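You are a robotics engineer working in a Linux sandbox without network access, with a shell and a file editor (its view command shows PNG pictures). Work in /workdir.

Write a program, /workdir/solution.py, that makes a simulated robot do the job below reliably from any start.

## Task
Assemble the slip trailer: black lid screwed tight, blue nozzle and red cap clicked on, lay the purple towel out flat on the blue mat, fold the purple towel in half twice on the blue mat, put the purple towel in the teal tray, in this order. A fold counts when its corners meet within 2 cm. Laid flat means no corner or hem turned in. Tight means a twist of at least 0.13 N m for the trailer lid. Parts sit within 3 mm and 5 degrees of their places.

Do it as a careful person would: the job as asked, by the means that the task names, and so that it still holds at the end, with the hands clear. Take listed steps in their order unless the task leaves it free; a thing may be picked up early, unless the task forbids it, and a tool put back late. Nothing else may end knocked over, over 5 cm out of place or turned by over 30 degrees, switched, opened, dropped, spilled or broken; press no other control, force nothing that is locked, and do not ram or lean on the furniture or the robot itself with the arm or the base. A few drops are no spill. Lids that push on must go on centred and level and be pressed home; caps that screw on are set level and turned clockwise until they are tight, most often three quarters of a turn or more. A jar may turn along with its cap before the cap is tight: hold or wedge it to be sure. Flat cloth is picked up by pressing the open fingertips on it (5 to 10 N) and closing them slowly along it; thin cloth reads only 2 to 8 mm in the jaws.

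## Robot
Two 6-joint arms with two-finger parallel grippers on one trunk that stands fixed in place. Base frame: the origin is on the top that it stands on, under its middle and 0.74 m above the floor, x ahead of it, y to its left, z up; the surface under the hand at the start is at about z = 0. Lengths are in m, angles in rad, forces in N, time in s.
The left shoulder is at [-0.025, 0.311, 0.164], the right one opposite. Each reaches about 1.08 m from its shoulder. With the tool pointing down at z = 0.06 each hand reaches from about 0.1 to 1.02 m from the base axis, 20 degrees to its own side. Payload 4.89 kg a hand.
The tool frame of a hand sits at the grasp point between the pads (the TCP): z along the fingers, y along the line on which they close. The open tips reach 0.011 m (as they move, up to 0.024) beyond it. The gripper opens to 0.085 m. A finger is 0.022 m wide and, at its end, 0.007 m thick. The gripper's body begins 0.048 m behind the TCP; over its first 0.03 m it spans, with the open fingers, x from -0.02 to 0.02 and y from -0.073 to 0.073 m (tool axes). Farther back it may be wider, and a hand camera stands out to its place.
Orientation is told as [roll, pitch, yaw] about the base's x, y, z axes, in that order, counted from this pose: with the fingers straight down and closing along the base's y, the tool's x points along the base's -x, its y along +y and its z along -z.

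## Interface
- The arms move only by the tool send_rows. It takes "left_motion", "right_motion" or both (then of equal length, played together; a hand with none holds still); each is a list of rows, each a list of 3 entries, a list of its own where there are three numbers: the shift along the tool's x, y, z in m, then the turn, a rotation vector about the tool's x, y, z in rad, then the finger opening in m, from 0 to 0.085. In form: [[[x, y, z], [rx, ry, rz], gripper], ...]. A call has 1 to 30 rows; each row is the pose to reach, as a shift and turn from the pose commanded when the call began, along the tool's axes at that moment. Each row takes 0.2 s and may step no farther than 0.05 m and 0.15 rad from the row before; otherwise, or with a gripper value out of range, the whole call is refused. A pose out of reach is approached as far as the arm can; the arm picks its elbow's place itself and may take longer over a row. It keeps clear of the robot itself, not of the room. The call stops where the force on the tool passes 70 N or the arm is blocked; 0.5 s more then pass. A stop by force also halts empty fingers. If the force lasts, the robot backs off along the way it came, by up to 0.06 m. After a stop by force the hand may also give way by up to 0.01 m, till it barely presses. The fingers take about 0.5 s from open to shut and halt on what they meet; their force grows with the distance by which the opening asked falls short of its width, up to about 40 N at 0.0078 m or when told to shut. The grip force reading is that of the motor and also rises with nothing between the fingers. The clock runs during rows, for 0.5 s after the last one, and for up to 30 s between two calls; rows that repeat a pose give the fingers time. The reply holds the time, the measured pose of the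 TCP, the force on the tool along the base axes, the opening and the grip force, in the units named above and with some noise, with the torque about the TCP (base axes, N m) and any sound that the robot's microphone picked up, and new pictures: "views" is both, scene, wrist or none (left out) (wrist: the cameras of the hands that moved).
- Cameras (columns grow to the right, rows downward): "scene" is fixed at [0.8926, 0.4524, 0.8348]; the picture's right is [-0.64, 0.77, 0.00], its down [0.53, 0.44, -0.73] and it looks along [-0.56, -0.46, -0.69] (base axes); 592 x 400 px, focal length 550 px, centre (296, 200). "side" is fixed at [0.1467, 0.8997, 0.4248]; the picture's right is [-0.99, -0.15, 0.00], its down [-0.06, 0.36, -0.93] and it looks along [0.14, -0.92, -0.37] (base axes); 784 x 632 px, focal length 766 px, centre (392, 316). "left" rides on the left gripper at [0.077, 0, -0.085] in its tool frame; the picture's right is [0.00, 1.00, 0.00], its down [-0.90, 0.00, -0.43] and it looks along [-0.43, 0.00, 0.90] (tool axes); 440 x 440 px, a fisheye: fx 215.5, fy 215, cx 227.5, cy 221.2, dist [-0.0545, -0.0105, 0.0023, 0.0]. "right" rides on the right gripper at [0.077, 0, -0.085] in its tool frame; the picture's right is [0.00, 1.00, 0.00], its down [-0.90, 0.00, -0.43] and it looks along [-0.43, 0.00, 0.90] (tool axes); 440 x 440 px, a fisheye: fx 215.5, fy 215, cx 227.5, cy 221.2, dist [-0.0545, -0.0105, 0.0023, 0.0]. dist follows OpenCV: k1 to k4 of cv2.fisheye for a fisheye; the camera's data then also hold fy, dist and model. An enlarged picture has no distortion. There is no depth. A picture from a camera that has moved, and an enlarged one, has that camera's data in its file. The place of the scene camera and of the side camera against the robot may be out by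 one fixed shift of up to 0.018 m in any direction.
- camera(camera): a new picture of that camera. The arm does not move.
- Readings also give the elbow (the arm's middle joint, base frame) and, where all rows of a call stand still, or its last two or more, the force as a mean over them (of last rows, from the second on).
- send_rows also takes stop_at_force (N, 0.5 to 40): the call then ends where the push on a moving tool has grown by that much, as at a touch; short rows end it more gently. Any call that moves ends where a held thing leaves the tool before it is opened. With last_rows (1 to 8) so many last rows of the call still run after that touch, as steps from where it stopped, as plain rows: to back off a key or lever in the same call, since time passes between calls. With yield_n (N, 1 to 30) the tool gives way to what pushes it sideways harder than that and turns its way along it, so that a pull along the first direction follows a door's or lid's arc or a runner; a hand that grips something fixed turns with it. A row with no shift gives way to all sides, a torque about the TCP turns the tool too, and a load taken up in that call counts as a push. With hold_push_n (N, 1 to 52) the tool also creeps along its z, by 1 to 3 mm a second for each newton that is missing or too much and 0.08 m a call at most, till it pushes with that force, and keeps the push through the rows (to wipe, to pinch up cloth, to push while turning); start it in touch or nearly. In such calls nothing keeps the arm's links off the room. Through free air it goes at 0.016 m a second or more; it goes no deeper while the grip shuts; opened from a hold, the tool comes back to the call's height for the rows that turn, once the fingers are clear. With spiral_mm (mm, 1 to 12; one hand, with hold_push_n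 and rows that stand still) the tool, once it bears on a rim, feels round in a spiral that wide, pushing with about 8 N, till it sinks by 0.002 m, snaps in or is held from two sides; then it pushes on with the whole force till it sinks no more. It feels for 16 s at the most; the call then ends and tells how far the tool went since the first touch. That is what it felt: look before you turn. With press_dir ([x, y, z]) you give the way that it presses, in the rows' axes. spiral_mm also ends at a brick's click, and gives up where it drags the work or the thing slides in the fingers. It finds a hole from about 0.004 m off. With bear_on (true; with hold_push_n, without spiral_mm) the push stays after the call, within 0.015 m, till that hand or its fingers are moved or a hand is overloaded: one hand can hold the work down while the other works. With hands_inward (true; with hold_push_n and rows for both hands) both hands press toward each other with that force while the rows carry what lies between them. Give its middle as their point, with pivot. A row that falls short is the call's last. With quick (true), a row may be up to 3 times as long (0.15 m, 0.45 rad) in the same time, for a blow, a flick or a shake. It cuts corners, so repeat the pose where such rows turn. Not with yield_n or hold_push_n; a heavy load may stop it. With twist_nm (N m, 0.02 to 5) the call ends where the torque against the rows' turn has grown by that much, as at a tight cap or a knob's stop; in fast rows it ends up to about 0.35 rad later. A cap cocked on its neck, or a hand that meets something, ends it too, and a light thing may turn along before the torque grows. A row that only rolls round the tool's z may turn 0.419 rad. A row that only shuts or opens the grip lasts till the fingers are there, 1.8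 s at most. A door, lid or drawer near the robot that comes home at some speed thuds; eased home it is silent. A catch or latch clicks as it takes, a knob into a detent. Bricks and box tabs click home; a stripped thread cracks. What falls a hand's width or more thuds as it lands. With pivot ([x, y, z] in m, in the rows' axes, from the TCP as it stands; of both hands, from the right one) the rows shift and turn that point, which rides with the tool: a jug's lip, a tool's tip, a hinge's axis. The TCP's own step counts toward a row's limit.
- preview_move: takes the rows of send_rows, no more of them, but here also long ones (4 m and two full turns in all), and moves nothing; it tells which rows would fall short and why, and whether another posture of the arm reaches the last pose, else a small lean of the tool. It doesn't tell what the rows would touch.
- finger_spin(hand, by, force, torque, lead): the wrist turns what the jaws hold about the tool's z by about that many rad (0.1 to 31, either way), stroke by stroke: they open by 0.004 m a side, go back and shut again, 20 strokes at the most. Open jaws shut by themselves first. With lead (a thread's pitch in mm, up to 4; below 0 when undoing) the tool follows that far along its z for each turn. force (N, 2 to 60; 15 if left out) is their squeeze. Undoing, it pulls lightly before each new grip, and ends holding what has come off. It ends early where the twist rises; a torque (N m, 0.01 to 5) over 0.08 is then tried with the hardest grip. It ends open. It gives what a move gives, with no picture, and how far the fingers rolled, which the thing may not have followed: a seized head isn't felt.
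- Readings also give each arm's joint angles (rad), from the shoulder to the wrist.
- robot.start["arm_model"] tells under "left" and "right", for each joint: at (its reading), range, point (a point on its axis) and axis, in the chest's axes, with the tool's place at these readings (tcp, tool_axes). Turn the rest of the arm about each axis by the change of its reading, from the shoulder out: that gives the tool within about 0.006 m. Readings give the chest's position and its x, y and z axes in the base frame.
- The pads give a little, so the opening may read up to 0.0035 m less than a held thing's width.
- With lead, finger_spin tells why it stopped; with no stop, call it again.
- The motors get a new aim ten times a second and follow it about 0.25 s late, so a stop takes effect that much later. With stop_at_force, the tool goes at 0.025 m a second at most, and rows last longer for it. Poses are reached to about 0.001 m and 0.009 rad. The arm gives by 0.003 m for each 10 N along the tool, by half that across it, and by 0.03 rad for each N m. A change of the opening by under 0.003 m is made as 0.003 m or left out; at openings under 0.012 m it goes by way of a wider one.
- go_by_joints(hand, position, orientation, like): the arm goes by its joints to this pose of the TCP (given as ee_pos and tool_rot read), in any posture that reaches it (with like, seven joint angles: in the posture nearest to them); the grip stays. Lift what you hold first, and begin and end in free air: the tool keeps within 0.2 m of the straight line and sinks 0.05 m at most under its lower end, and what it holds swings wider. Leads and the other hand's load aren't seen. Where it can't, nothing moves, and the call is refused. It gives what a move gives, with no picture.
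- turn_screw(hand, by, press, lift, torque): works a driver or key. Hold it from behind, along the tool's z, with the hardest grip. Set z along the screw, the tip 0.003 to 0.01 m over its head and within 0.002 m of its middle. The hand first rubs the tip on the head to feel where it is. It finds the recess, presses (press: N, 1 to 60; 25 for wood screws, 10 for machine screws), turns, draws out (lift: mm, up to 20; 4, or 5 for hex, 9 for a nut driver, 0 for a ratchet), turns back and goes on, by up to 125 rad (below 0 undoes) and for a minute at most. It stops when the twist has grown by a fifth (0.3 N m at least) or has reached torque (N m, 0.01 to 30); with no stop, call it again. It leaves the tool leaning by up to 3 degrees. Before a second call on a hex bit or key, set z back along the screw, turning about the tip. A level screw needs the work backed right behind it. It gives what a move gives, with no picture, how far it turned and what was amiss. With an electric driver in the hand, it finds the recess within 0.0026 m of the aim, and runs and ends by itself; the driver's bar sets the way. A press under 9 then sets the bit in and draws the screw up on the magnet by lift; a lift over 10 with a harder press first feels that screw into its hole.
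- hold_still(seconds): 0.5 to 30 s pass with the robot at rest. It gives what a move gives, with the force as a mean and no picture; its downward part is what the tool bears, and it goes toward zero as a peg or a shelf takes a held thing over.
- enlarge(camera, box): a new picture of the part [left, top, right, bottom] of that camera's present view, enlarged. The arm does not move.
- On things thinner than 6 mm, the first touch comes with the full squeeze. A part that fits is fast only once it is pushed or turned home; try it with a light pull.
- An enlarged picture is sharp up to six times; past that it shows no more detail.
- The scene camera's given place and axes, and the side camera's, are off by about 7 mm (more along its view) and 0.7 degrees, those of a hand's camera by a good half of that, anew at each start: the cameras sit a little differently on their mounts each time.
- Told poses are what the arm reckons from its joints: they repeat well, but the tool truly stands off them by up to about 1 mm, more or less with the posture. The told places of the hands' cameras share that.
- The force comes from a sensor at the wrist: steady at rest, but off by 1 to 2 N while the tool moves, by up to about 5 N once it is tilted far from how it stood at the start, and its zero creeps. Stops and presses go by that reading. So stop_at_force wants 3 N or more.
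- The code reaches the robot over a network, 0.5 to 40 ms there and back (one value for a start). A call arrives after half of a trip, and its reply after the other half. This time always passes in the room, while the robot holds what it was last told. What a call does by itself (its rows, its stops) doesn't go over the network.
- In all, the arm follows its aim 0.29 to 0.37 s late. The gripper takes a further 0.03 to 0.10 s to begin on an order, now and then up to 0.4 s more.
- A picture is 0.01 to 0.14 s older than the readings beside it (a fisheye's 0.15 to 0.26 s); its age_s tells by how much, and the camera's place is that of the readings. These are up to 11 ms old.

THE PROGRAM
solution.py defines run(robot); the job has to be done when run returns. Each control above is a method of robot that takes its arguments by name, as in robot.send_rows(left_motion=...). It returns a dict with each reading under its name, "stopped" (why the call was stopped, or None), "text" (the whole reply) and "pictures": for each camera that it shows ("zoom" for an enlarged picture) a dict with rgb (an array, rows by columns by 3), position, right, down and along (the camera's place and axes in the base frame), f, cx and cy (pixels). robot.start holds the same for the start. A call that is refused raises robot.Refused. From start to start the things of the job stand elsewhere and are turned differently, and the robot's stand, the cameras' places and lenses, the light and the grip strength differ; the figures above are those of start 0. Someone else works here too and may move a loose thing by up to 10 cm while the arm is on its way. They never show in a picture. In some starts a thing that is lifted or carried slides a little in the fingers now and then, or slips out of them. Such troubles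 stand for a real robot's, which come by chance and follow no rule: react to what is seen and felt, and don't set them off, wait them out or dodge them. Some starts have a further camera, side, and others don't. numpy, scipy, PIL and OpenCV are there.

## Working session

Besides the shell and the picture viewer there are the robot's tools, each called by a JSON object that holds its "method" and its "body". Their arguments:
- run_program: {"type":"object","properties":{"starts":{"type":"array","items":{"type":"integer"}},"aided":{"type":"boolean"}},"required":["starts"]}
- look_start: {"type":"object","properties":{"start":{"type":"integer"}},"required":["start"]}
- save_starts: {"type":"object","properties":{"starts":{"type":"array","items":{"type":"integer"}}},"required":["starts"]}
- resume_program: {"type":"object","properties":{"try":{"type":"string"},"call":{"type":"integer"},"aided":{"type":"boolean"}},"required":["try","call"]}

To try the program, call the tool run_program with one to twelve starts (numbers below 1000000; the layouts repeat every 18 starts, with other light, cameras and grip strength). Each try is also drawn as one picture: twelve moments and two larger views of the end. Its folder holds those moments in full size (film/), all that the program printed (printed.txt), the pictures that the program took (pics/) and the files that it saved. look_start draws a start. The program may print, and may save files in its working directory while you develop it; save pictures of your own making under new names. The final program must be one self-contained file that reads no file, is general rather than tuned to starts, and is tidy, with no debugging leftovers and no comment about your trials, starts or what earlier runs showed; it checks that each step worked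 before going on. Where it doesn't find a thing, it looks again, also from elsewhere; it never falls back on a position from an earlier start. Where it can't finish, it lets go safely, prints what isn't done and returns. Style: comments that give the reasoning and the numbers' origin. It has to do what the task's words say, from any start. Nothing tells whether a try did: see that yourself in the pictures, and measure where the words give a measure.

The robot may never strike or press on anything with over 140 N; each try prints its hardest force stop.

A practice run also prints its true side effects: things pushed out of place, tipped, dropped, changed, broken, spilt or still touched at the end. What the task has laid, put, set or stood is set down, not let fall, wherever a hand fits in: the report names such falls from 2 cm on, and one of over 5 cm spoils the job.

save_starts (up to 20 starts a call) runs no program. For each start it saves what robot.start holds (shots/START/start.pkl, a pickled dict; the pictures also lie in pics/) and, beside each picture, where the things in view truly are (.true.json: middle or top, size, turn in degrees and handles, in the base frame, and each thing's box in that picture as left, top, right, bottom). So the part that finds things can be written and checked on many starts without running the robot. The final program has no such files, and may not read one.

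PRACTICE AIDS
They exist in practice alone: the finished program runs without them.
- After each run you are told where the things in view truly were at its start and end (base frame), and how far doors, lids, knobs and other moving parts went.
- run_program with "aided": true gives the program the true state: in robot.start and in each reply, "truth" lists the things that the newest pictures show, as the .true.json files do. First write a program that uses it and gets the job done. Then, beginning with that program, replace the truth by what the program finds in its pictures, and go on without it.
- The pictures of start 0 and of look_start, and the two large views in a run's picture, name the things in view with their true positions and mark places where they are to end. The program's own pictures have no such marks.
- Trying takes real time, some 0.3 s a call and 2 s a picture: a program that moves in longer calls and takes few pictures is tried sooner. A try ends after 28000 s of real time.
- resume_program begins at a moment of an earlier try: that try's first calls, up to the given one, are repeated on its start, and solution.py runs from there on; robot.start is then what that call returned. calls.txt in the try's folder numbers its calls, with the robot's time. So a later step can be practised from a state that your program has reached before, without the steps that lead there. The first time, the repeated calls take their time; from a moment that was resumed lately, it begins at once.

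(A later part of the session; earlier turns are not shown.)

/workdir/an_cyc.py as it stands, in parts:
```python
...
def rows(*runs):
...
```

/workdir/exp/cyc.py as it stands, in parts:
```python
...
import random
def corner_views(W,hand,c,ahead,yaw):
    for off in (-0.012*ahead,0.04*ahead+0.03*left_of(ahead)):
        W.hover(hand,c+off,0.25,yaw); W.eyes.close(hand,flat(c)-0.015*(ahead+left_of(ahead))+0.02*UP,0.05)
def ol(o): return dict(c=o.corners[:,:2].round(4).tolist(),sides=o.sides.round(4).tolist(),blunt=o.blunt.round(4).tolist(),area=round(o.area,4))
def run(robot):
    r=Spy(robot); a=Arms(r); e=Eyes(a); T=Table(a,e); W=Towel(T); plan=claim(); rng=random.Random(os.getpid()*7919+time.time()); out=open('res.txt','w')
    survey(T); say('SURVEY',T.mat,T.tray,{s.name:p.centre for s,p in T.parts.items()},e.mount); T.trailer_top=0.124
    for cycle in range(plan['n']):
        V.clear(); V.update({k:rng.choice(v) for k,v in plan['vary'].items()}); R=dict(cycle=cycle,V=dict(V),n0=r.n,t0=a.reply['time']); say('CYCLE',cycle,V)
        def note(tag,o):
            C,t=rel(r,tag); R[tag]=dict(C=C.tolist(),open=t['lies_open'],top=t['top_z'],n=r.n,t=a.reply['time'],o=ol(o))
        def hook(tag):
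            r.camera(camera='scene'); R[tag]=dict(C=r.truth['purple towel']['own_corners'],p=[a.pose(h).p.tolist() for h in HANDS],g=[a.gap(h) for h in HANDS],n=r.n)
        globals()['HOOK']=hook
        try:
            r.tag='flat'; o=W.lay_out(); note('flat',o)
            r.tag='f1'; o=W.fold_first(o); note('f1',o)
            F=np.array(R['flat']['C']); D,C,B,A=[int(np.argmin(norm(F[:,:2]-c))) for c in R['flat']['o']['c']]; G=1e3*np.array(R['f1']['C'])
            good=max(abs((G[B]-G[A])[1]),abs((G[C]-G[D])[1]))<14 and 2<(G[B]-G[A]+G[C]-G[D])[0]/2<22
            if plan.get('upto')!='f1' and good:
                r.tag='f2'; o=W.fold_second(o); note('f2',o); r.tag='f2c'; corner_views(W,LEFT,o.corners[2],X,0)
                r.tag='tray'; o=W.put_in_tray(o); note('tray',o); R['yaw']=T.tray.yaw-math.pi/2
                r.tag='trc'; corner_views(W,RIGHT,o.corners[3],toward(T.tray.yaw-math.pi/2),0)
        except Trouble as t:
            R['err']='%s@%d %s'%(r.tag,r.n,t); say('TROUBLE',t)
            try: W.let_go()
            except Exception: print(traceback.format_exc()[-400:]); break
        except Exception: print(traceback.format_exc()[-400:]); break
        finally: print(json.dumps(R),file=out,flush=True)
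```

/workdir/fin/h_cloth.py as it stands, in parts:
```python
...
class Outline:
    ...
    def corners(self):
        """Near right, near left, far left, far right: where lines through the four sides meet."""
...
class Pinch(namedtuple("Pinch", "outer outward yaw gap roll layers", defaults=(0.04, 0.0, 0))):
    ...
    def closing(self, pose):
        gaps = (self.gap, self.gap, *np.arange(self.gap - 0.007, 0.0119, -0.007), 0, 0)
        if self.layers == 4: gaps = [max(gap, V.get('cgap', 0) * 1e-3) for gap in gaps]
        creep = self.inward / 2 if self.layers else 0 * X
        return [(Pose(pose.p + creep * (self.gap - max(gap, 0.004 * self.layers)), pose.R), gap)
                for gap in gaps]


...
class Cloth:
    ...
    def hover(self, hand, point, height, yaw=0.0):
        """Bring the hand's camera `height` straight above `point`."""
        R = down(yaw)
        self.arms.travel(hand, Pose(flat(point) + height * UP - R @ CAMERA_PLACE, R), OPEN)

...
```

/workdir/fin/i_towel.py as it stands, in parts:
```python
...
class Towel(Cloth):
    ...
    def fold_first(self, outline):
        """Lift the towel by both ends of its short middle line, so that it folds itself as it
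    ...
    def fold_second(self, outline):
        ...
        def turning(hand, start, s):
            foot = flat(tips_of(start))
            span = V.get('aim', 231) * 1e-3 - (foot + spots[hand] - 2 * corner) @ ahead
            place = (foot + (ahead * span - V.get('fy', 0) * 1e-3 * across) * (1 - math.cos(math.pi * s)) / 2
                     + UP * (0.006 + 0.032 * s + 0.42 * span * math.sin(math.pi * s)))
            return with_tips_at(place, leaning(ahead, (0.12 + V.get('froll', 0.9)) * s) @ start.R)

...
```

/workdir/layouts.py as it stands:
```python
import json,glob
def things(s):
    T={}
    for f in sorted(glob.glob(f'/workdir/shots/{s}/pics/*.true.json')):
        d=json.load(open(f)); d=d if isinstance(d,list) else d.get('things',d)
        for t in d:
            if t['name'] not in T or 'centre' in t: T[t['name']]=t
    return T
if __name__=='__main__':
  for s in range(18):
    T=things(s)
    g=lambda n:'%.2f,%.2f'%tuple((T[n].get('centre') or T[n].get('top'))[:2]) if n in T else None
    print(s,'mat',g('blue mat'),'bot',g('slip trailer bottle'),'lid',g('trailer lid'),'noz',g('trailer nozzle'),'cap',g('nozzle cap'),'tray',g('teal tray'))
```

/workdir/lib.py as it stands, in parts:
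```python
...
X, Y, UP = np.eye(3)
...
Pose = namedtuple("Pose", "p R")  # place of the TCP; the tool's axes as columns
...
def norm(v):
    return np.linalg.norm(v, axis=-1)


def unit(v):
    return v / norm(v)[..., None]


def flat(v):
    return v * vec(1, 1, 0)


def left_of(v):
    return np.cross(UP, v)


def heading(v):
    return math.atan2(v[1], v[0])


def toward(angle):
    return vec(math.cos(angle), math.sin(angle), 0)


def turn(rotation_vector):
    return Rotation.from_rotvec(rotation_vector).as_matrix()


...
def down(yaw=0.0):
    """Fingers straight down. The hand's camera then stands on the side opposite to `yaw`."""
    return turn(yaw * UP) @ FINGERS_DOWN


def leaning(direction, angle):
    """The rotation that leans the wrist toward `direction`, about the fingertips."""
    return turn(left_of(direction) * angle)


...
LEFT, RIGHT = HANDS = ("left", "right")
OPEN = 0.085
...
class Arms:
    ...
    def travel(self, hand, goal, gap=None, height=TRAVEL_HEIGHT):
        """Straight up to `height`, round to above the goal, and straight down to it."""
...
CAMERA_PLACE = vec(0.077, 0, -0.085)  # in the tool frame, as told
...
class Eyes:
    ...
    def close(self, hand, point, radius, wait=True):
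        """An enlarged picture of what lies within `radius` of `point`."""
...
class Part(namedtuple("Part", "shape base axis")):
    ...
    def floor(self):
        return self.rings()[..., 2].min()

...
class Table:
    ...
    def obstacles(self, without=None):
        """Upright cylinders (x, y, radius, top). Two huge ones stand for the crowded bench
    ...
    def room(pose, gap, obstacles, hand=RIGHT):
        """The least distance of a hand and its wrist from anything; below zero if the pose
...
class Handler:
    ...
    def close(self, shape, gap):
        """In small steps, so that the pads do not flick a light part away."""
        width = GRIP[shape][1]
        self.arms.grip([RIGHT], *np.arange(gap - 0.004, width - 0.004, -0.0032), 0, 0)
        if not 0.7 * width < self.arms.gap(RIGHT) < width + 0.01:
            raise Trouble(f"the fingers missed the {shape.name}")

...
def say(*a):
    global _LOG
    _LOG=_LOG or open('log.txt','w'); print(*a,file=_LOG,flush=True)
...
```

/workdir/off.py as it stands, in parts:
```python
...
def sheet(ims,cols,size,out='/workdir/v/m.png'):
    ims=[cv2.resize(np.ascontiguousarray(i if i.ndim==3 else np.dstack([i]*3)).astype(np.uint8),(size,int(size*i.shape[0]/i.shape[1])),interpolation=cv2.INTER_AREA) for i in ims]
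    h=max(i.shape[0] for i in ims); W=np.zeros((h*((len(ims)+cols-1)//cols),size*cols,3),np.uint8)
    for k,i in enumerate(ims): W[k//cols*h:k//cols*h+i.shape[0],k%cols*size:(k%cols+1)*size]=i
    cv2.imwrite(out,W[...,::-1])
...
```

{"method": "resume_program", "body": {"try": "063_start50", "call": 127, "aided": true}}

```text
start 50: the program ran to its end; ended at 239 s after 7 calls; force stops 0; side effects: none; picture: runs/065_start50/film.png
truly, at the start (base frame, m): slip trailer bottle middle [0.384, -0.231, 0.042], turned -91.0 degrees; trailer lid middle [0.245, -0.283, 0.013], turned -71.0 degrees; trailer nozzle middle [0.182, -0.213, 0.007], turned -64.0 degrees; nozzle cap middle [0.114, -0.266, 0.008], turned 71.0 degrees; purple towel middle [0.25, 0.122, 0.021], its own corners [[0.169, 0.104, 0.003], [0.273, 0.198, 0.004], [0.382, 0.105, 0.003], [0.189, 0.024, 0.003]], 29% lying open; blue mat top [0.37, 0.075, 0.0], turned -90.0 degrees; teal tray top [0.409, -0.452, 0.004], turned -94.0 degrees; teal tray middle [0.409, -0.452, 0.02], turned -4.0 degrees; round sponge middle [0.82, -0.51, 0.134]; clay pat middle [0.81, -0.25, 0.134], turned -79.0 degrees; clay pat middle [0.81, -0.4, 0.134], turned -81.0 degrees; clay pat middle [0.81, -0.325, 0.134], turned -79.0 degrees
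truly, at the end (base frame, m): slip trailer bottle middle [0.384, -0.231, 0.042], turned -91.0 degrees; trailer lid middle [0.245, -0.283, 0.013], turned -71.0 degrees; trailer nozzle middle [0.182, -0.213, 0.007], turned -64.0 degrees; nozzle cap middle [0.114, -0.266, 0.008], turned 71.0 degrees; purple towel middle [0.412, 0.005, 0.013], its own corners [[0.47, 0.098, 0.029], [0.487, 0.101, 0.015], [0.475, 0.1, 0.008], [0.463, 0.095, 0.003]], 28% lying open; blue mat top [0.37, 0.075, 0.0], turned -90.0 degrees; teal tray top [0.409, -0.452, 0.004], turned -94.0 degrees; clay pat middle [0.81, -0.25, 0.134], turned -79.0 degrees; clay pat middle [0.81, -0.325, 0.134], turned -79.0 degrees; teal tray middle [0.409, -0.452, 0.02], turned -4.0 degrees
VARIANT {'g': 38, 'w': [70, 30], 'keep': 1}
open D [-47.  19.  33.] C [ 5. 22. 62.] BA 12 CD 52 DA -61
third D [-40.  20.  32.] C [21. 18. 62.] BA 12 CD 61 DA -54
end D [21. 22. 29.] C [38. 25. 15.] BA 12 CD 17 DA 7
```

{"method": "resume_program", "body": {"try": "063_start50", "call": 127, "aided": true}}

```text
start 50: the program ran to its end; ended at 239 s after 7 calls; force stops 0; side effects: none; picture: runs/066_start50/film.png
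truly, at the start (base frame, m): slip trailer bottle middle [0.384, -0.231, 0.042], turned -91.0 degrees; trailer lid middle [0.245, -0.283, 0.013], turned -71.0 degrees; trailer nozzle middle [0.182, -0.213, 0.007], turned -64.0 degrees; nozzle cap middle [0.114, -0.266, 0.008], turned 71.0 degrees; purple towel middle [0.25, 0.122, 0.021], its own corners [[0.169, 0.104, 0.003], [0.273, 0.198, 0.004], [0.382, 0.105, 0.003], [0.189, 0.024, 0.003]], 29% lying open; blue mat top [0.37, 0.075, 0.0], turned -90.0 degrees; teal tray top [0.409, -0.452, 0.004], turned -94.0 degrees; teal tray middle [0.409, -0.452, 0.02], turned -4.0 degrees; round sponge middle [0.82, -0.51, 0.134]; clay pat middle [0.81, -0.25, 0.134], turned -79.0 degrees; clay pat middle [0.81, -0.4, 0.134], turned -81.0 degrees; clay pat middle [0.81, -0.325, 0.134], turned -79.0 degrees
truly, at the end (base frame, m): slip trailer bottle middle [0.384, -0.231, 0.042], turned -91.0 degrees; trailer lid middle [0.245, -0.283, 0.013], turned -71.0 degrees; trailer nozzle middle [0.182, -0.213, 0.007], turned -64.0 degrees; nozzle cap middle [0.114, -0.266, 0.008], turned 71.0 degrees; purple towel middle [0.411, 0.005, 0.013], its own corners [[0.469, 0.098, 0.029], [0.487, 0.101, 0.015], [0.475, 0.1, 0.008], [0.463, 0.095, 0.003]], 28% lying open; blue mat top [0.37, 0.075, 0.0], turned -90.0 degrees; teal tray top [0.409, -0.452, 0.004], turned -94.0 degrees; clay pat middle [0.81, -0.25, 0.134], turned -79.0 degrees; clay pat middle [0.81, -0.325, 0.134], turned -79.0 degrees; teal tray middle [0.409, -0.452, 0.02], turned -4.0 degrees
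VARIANT {'g': 50, 'w': [70, 30], 'keep': 1}
open D [-45.  20.  34.] C [10. 22. 62.] BA 12 CD 55 DA -59
third D [-41.  20.  28.] C [20. 17. 62.] BA 12 CD 61 DA -55
end D [20. 22. 29.] C [38. 25. 15.] BA 12 CD 18 DA 6
```

{"method": "resume_program", "body": {"try": "063_start57", "call": 128, "aided": true}}

```text
start 57: the program ran to its end; ended at 246 s after 7 calls; force stops 0; side effects: none; picture: runs/067_start57/film.png
truly, at the start (base frame, m): slip trailer bottle middle [0.501, -0.186, 0.042], turned -41.0 degrees; trailer lid middle [0.402, -0.205, 0.013], turned 78.0 degrees; trailer nozzle middle [0.348, -0.168, 0.007], turned 51.0 degrees; nozzle cap middle [0.301, -0.201, 0.008], turned -13.0 degrees; purple towel middle [0.3, 0.172, 0.021], its own corners [[0.219, 0.154, 0.003], [0.323, 0.248, 0.004], [0.432, 0.155, 0.003], [0.239, 0.075, 0.003]], 29% lying open; blue mat top [0.42, 0.125, 0.0], turned -90.0 degrees; teal tray top [0.417, -0.397, 0.004], turned -77.0 degrees; teal tray middle [0.417, -0.397, 0.02], turned 13.0 degrees
truly, at the end (base frame, m): slip trailer bottle middle [0.501, -0.186, 0.042], turned -41.0 degrees; trailer lid middle [0.402, -0.205, 0.013], turned 78.0 degrees; trailer nozzle middle [0.348, -0.168, 0.007], turned 51.0 degrees; nozzle cap middle [0.301, -0.201, 0.008], turned -13.0 degrees; purple towel middle [0.459, 0.051, 0.013], its own corners [[0.522, 0.145, 0.027], [0.537, 0.139, 0.012], [0.524, 0.142, 0.008], [0.513, 0.147, 0.003]], 28% lying open; blue mat top [0.42, 0.125, 0.0], turned -90.0 degrees; teal tray top [0.417, -0.397, 0.004], turned -77.0 degrees; clay pat middle [0.86, -0.275, 0.134], turned -79.0 degrees; teal tray middle [0.417, -0.397, 0.02], turned 13.0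 degrees
VARIANT {'g': 30, 'w': [70, 30]}
open D [-9. 24. 60.] C [13. 15. 58.] BA 11 CD 22 DA -23
third D [ 7. 20. 55.] C [24. 12. 54.] BA 11 CD 17 DA -7
end D [23. 25. 27.] C [38. 19. 12.] BA 11 CD 15 DA 9
```

{"method": "resume_program", "body": {"try": "063_start57", "call": 128, "aided": true}}

```text
start 57: the program ran to its end; ended at 246 s after 7 calls; force stops 0; side effects: none; picture: runs/068_start57/film.png
truly, at the start (base frame, m): slip trailer bottle middle [0.501, -0.186, 0.042], turned -41.0 degrees; trailer lid middle [0.402, -0.205, 0.013], turned 78.0 degrees; trailer nozzle middle [0.348, -0.168, 0.007], turned 51.0 degrees; nozzle cap middle [0.301, -0.201, 0.008], turned -13.0 degrees; purple towel middle [0.3, 0.172, 0.021], its own corners [[0.219, 0.154, 0.003], [0.323, 0.248, 0.004], [0.432, 0.155, 0.003], [0.239, 0.075, 0.003]], 29% lying open; blue mat top [0.42, 0.125, 0.0], turned -90.0 degrees; teal tray top [0.417, -0.397, 0.004], turned -77.0 degrees; teal tray middle [0.417, -0.397, 0.02], turned 13.0 degrees
truly, at the end (base frame, m): slip trailer bottle middle [0.501, -0.186, 0.042], turned -41.0 degrees; trailer lid middle [0.402, -0.205, 0.013], turned 78.0 degrees; trailer nozzle middle [0.348, -0.168, 0.007], turned 51.0 degrees; nozzle cap middle [0.301, -0.201, 0.008], turned -13.0 degrees; purple towel middle [0.457, 0.051, 0.012], its own corners [[0.518, 0.144, 0.029], [0.534, 0.138, 0.013], [0.524, 0.142, 0.008], [0.513, 0.147, 0.003]], 27% lying open; blue mat top [0.42, 0.125, 0.0], turned -90.0 degrees; teal tray top [0.417, -0.397, 0.004], turned -77.0 degrees; teal tray middle [0.417, -0.397, 0.02], turned 13.0 degrees
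VARIANT {'g': 38, 'w': [70, 30], 'keep': 1}
open D [-49.  24.  32.] C [12. 15. 58.] BA 11 CD 61 DA -63
third D [-45.  24.  29.] C [21. 11. 57.] BA 11 CD 66 DA -59
end D [19. 24. 29.] C [35. 18. 13.] BA 11 CD 16 DA 5
```

{"method": "resume_program", "body": {"try": "063_start57", "call": 128, "aided": true}}

```text
start 57: the program ran to its end; ended at 246 s after 7 calls; force stops 0; side effects: none; picture: runs/069_start57/film.png
truly, at the start (base frame, m): slip trailer bottle middle [0.501, -0.186, 0.042], turned -41.0 degrees; trailer lid middle [0.402, -0.205, 0.013], turned 78.0 degrees; trailer nozzle middle [0.348, -0.168, 0.007], turned 51.0 degrees; nozzle cap middle [0.301, -0.201, 0.008], turned -13.0 degrees; purple towel middle [0.3, 0.172, 0.021], its own corners [[0.219, 0.154, 0.003], [0.323, 0.248, 0.004], [0.432, 0.155, 0.003], [0.239, 0.075, 0.003]], 29% lying open; blue mat top [0.42, 0.125, 0.0], turned -90.0 degrees; teal tray top [0.417, -0.397, 0.004], turned -77.0 degrees; teal tray middle [0.417, -0.397, 0.02], turned 13.0 degrees
truly, at the end (base frame, m): slip trailer bottle middle [0.501, -0.186, 0.042], turned -41.0 degrees; trailer lid middle [0.402, -0.205, 0.013], turned 78.0 degrees; trailer nozzle middle [0.348, -0.168, 0.007], turned 51.0 degrees; nozzle cap middle [0.301, -0.201, 0.008], turned -13.0 degrees; purple towel middle [0.457, 0.051, 0.012], its own corners [[0.519, 0.144, 0.028], [0.535, 0.138, 0.012], [0.524, 0.142, 0.008], [0.513, 0.147, 0.003]], 27% lying open; blue mat top [0.42, 0.125, 0.0], turned -90.0 degrees; teal tray top [0.417, -0.397, 0.004], turned -77.0 degrees; teal tray middle [0.417, -0.397, 0.02], turned 13.0 degrees
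VARIANT {'g': 50, 'w': [70, 30], 'keep': 1}
open D [-32.  23.  55.] C [15. 14. 60.] BA 11 CD 47 DA -46
third D [-18.  23.  52.] C [19. 11. 58.] BA 11 CD 37 DA -32
end D [20. 24. 28.] C [36. 18. 12.] BA 11 CD 16 DA 6
```

```bash
cd /workdir; python3 - <<'E'
from an_cyc import *
import matplotlib; matplotlib.use('Agg'); import matplotlib.pyplot as P
Rs=rows('059','060','061','062','063')
fig,ax=P.subplots(2,4,figsize=(16,8))
for R in Rs:
    if 'f1' in R:
        s=1e3*np.array(R['f1']['o']['sides']); col='g' if max(np.linalg.norm(R['near']),np.linalg.norm(R['far']))<17 else 'r'
        ax[0,0].plot(R['near'][1],s[0],col+'.'); ax[0,1].plot(R['far'][1],s[2],col+'.'); ax[0,2].plot(R['s'],s[1],col+'.')
        if 'f2x' in R: ax[0,3].scatter(R['near'][1],R['far'][1],c='g' if R['f2x']<20 else 'y' if R['f2x']<24 else 'r')
    for k,t in enumerate(('f2','tray')):
        if t in R:
            s=1e3*np.array(R[t]['o']['sides']); x=R[t+'x']; col='g' if x<20 else 'y' if x<24 else 'r'
            a,b=(s[1],s[2]) if t=='f2' else (s[2],s[3])
            ax[1,2*k].plot(min(x,60),1e4*R[t]['o']['area'],col+'.'); ax[1,2*k+1].plot(a,b,col+'.')
for a,t in zip(ax.ravel(),'near-side~ov far-side~ov left~s ovnear~ovfar f2area f2:left,far trayarea tray:left,far'.split()): a.set_title(t); a.grid()
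P.tight_layout(); P.savefig('v/m.png',dpi=90)
E
```

```text
Traceback (most recent call last):
  File "<stdin>", line 2, in <module>
ModuleNotFoundError: No module named 'matplotlib'
```

View /workdir/v/m.png

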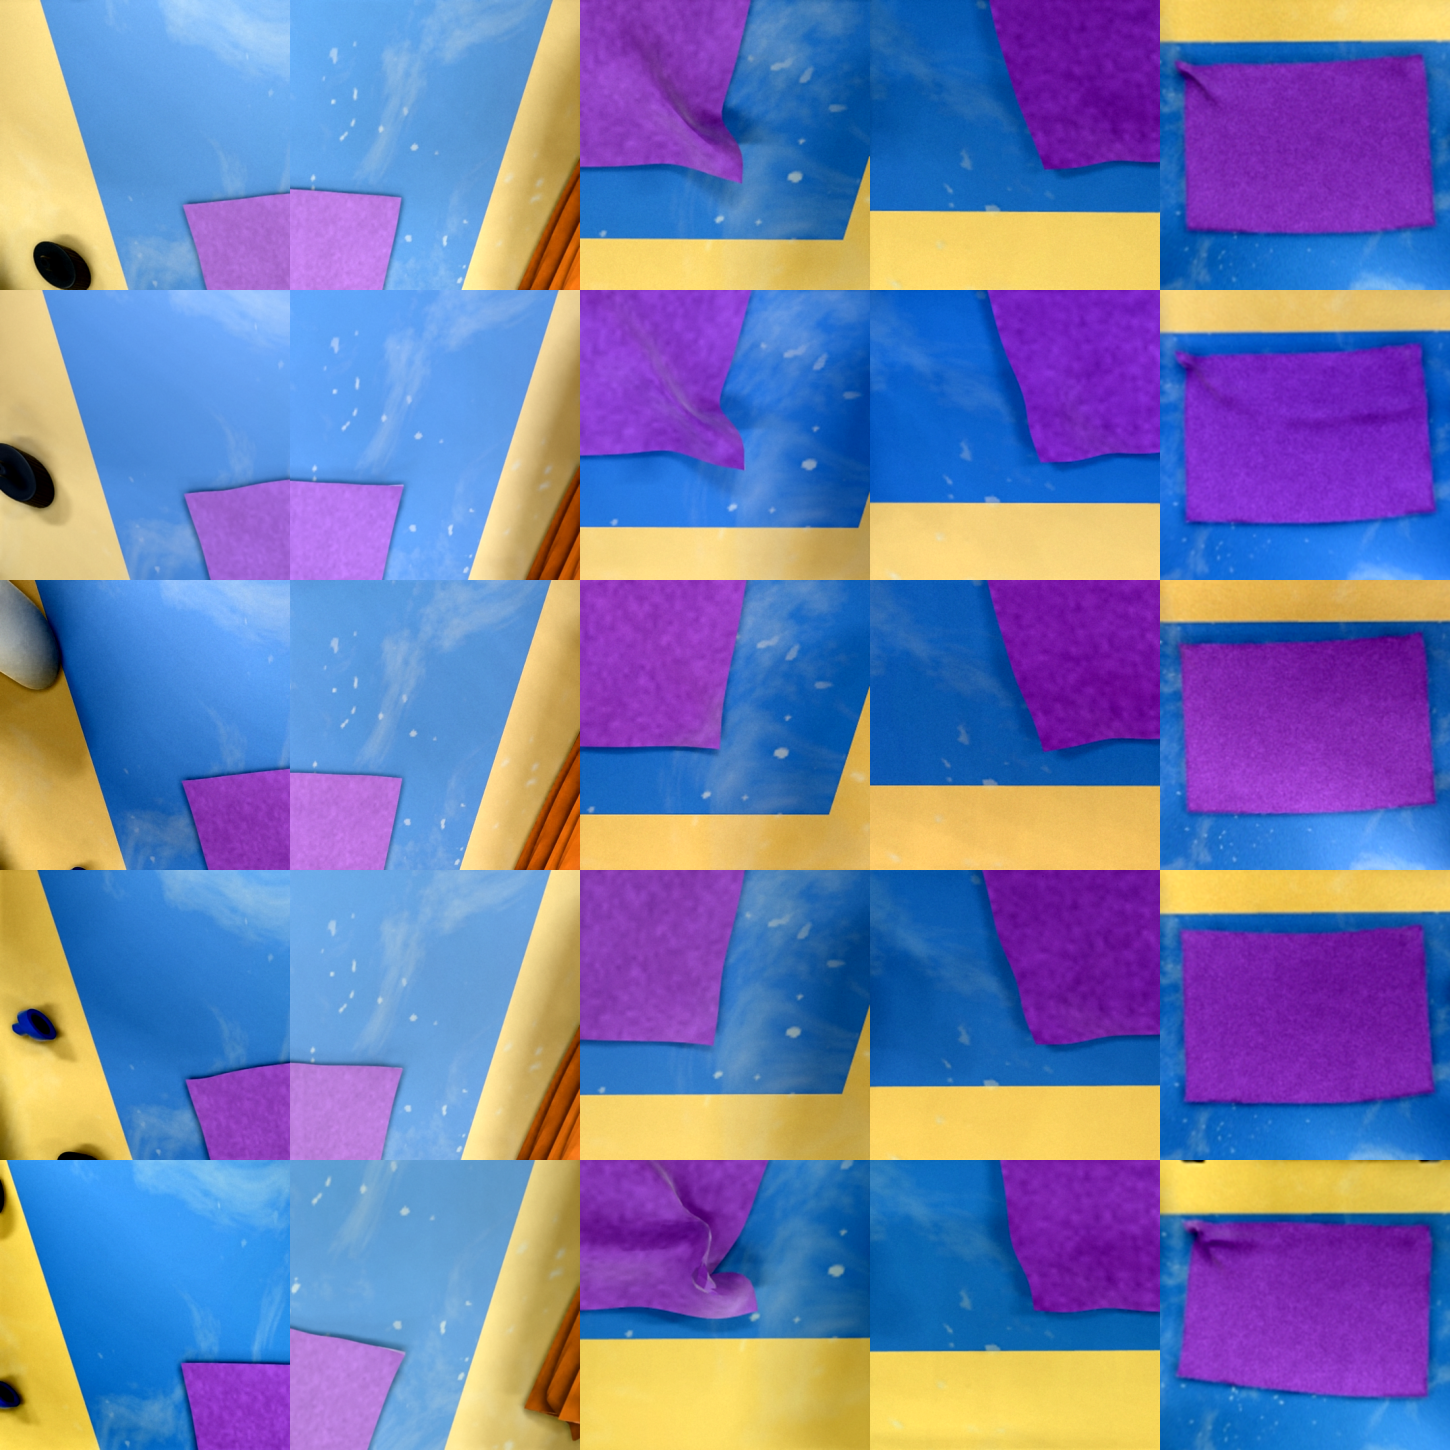

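```bash
cd /workdir && cat >> off.py <<'E'
def scat(plots,cols=4,size=330):
    """plots: {title:[(x,y,col)]}"""
    ims=[]; C=dict(g=(0,160,0),y=(230,160,0),r=(220,0,0),b=(0,0,220))
    for t,P in plots.items():
        im=np.full((size,size,3),255,np.uint8); A=np.array([p[:2] for p in P],float); lo,hi=A.min(0),A.max(0); hi=hi+1e-9
        m=lambda x,y:(int(40+(x-lo[0])/(hi[0]-lo[0])*(size-50)),int(size-25-(y-lo[1])/(hi[1]-lo[1])*(size-50)))
        for ax in (0,1):
            st=10**np.floor(np.log10((hi-lo)[ax]/2.5)); st*=[1,2,5][int(np.searchsorted([7,14],(hi-lo)[ax]/st))]
            for v in np.arange(np.ceil(lo[ax]/st)*st,hi[ax],st):
                a,b=(m(v,lo[1]),m(v,hi[1])) if ax==0 else (m(lo[0],v),m(hi[0],v)); cv2.line(im,a,b,(220,220,220))
                cv2.putText(im,'%g'%round(v,4),(a[0]-10,size-8) if ax==0 else (2,a[1]+4),0,0.38,(0,0,0))
        for x,y,c in P: cv2.circle(im,m(x,y),2,C[c],-1)
        cv2.putText(im,t,(45,14),0,0.5,(0,0,0)); ims.append(im)
    sheet(ims,cols,size)
E
python3 - <<'E'
from an_cyc import rows
from off import *
import collections
Rs=rows('059','060','061','062','063'); P=collections.defaultdict(list)
for R in Rs:
    if 'f1' in R:
        s=1e3*np.array(R['f1']['o']['sides']); col='g' if max(np.linalg.norm(R['near']),np.linalg.norm(R['far']))<17 else 'r'
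        if abs(R['s'])>40: continue
        P['near side~ov'].append((R['near'][1],s[0],col)); P['far side~ov'].append((R['far'][1],s[2],col)); P['left~s'].append((R['s'],s[1],col))
        if 'f2x' in R: P['ovfar~ovnear by f2'].append((R['near'][1],R['far'][1],'g' if R['f2x']<20 else 'y' if R['f2x']<24 else 'r'))
    for k,t in enumerate(('f2','tray')):
        if t in R:
            s=1e3*np.array(R[t]['o']['sides']); x=R[t+'x']; col='g' if x<20 else 'y' if x<24 else 'r'
            a,b=(s[1],s[2]) if t=='f2' else (s[2],s[3])
            P[t+' area~spread'].append((min(x,50),min(300,1e4*R[t]['o']['area']),col)); P[t+' far~left'].append((np.clip(a,125,165),np.clip(b,175,220),col))
scat(P)
E
```

```text
(no output)
```

View /workdir/v/m.png

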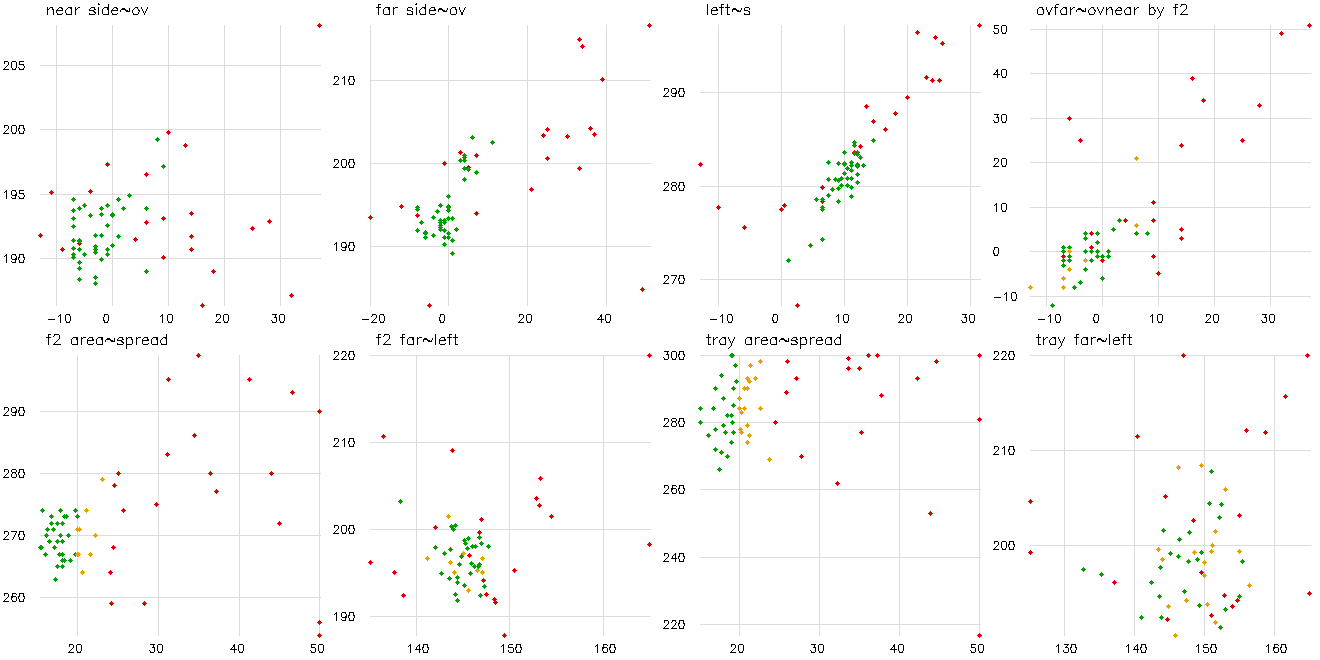

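```bash
cd /workdir; python3 - <<'E'
p='fin/i_towel.py'; s=open(p).read()
s=s.replace("V.get('aim', 231)","V.get('aim', 231.5)").replace("V.get('fy', 0)","V.get('fy', 3)")
open(p,'w').write(s)
p='fin/h_cloth.py'; s=open(p).read()
s=s.replace("V.get('cgap', 0)","V.get('cgap', 16)")
open(p,'w').write(s)
p='exp/cyc.py'; s=open(p).read()
i=s.index('def corner_views'); j=s.index('def ol(')
s=s[:i]+'''def peer(W,hand,c,side,z=0.08,dist=0.14,lean=0.6):
    a=W.arms; obs=W.table.obstacles()
    for d in (0,0.2,-0.2,0.4,-0.4,0.6,-0.6):
        sd=turn(d*UP)@side; R=leaning(sd,lean)@down(heading(-sd)); p=Pose(flat(c)+dist*sd+z*UP-R@CAMERA_PLACE,R)
        if W.table.room(p,OPEN,obs,hand)>0.008: break
    else: say('NOPEER'); return
    say('PEER',d); a.travel(hand,p,OPEN,0.12); W.eyes.close(hand,flat(c)+0.012*UP,0.045)
def corner_views(W,hand,c,ahead,yaw,z=0.08):
    c=c-0.008*ahead; W.table.heap=np.zeros((0,3))
    W.hover(hand,c,0.2,yaw); W.eyes.close(hand,flat(c)+0.015*UP,0.045)
    for side in (left_of(ahead),unit(left_of(ahead)+ahead),ahead): peer(W,hand,c,side,z)
'''+s[j:]
s=s.replace("corner_views(W,LEFT,o.corners[2],X,0)","corner_views(W,LEFT,o.corners[2],X,-math.pi/2)").replace("toward(T.tray.yaw-math.pi/2),0)","toward(T.tray.yaw-math.pi/2),math.pi/2,0.1)")
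s=s.replace("""r.tag='f1'; o=W.fold_first(o); note('f1',o)
""","""r.tag='f1'; o=W.fold_first(o); note('f1',o); r.tag='f1c'; T.heap=np.zeros((0,3))
            for k in (1,2): peer(W,LEFT,o.corners[k],unit(Y+(0.3 if k==1 else 0)*X))
""")
s=s.replace("if plan.get('upto')!='f1' and good:","if plan.get('upto')!='f1':")
open(p,'w').write(s)
E
sed -i 's/^        globals()\[.HOOK.\]=hook/        if plan.get("hook"): globals()["HOOK"]=hook/' exp/cyc.py
./b.sh exp/cyc.py '[{"n":1,"vary":{"ctwist":[0,-0.07],"cgap":[16,19]}}]'
```

```text
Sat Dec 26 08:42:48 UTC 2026
```

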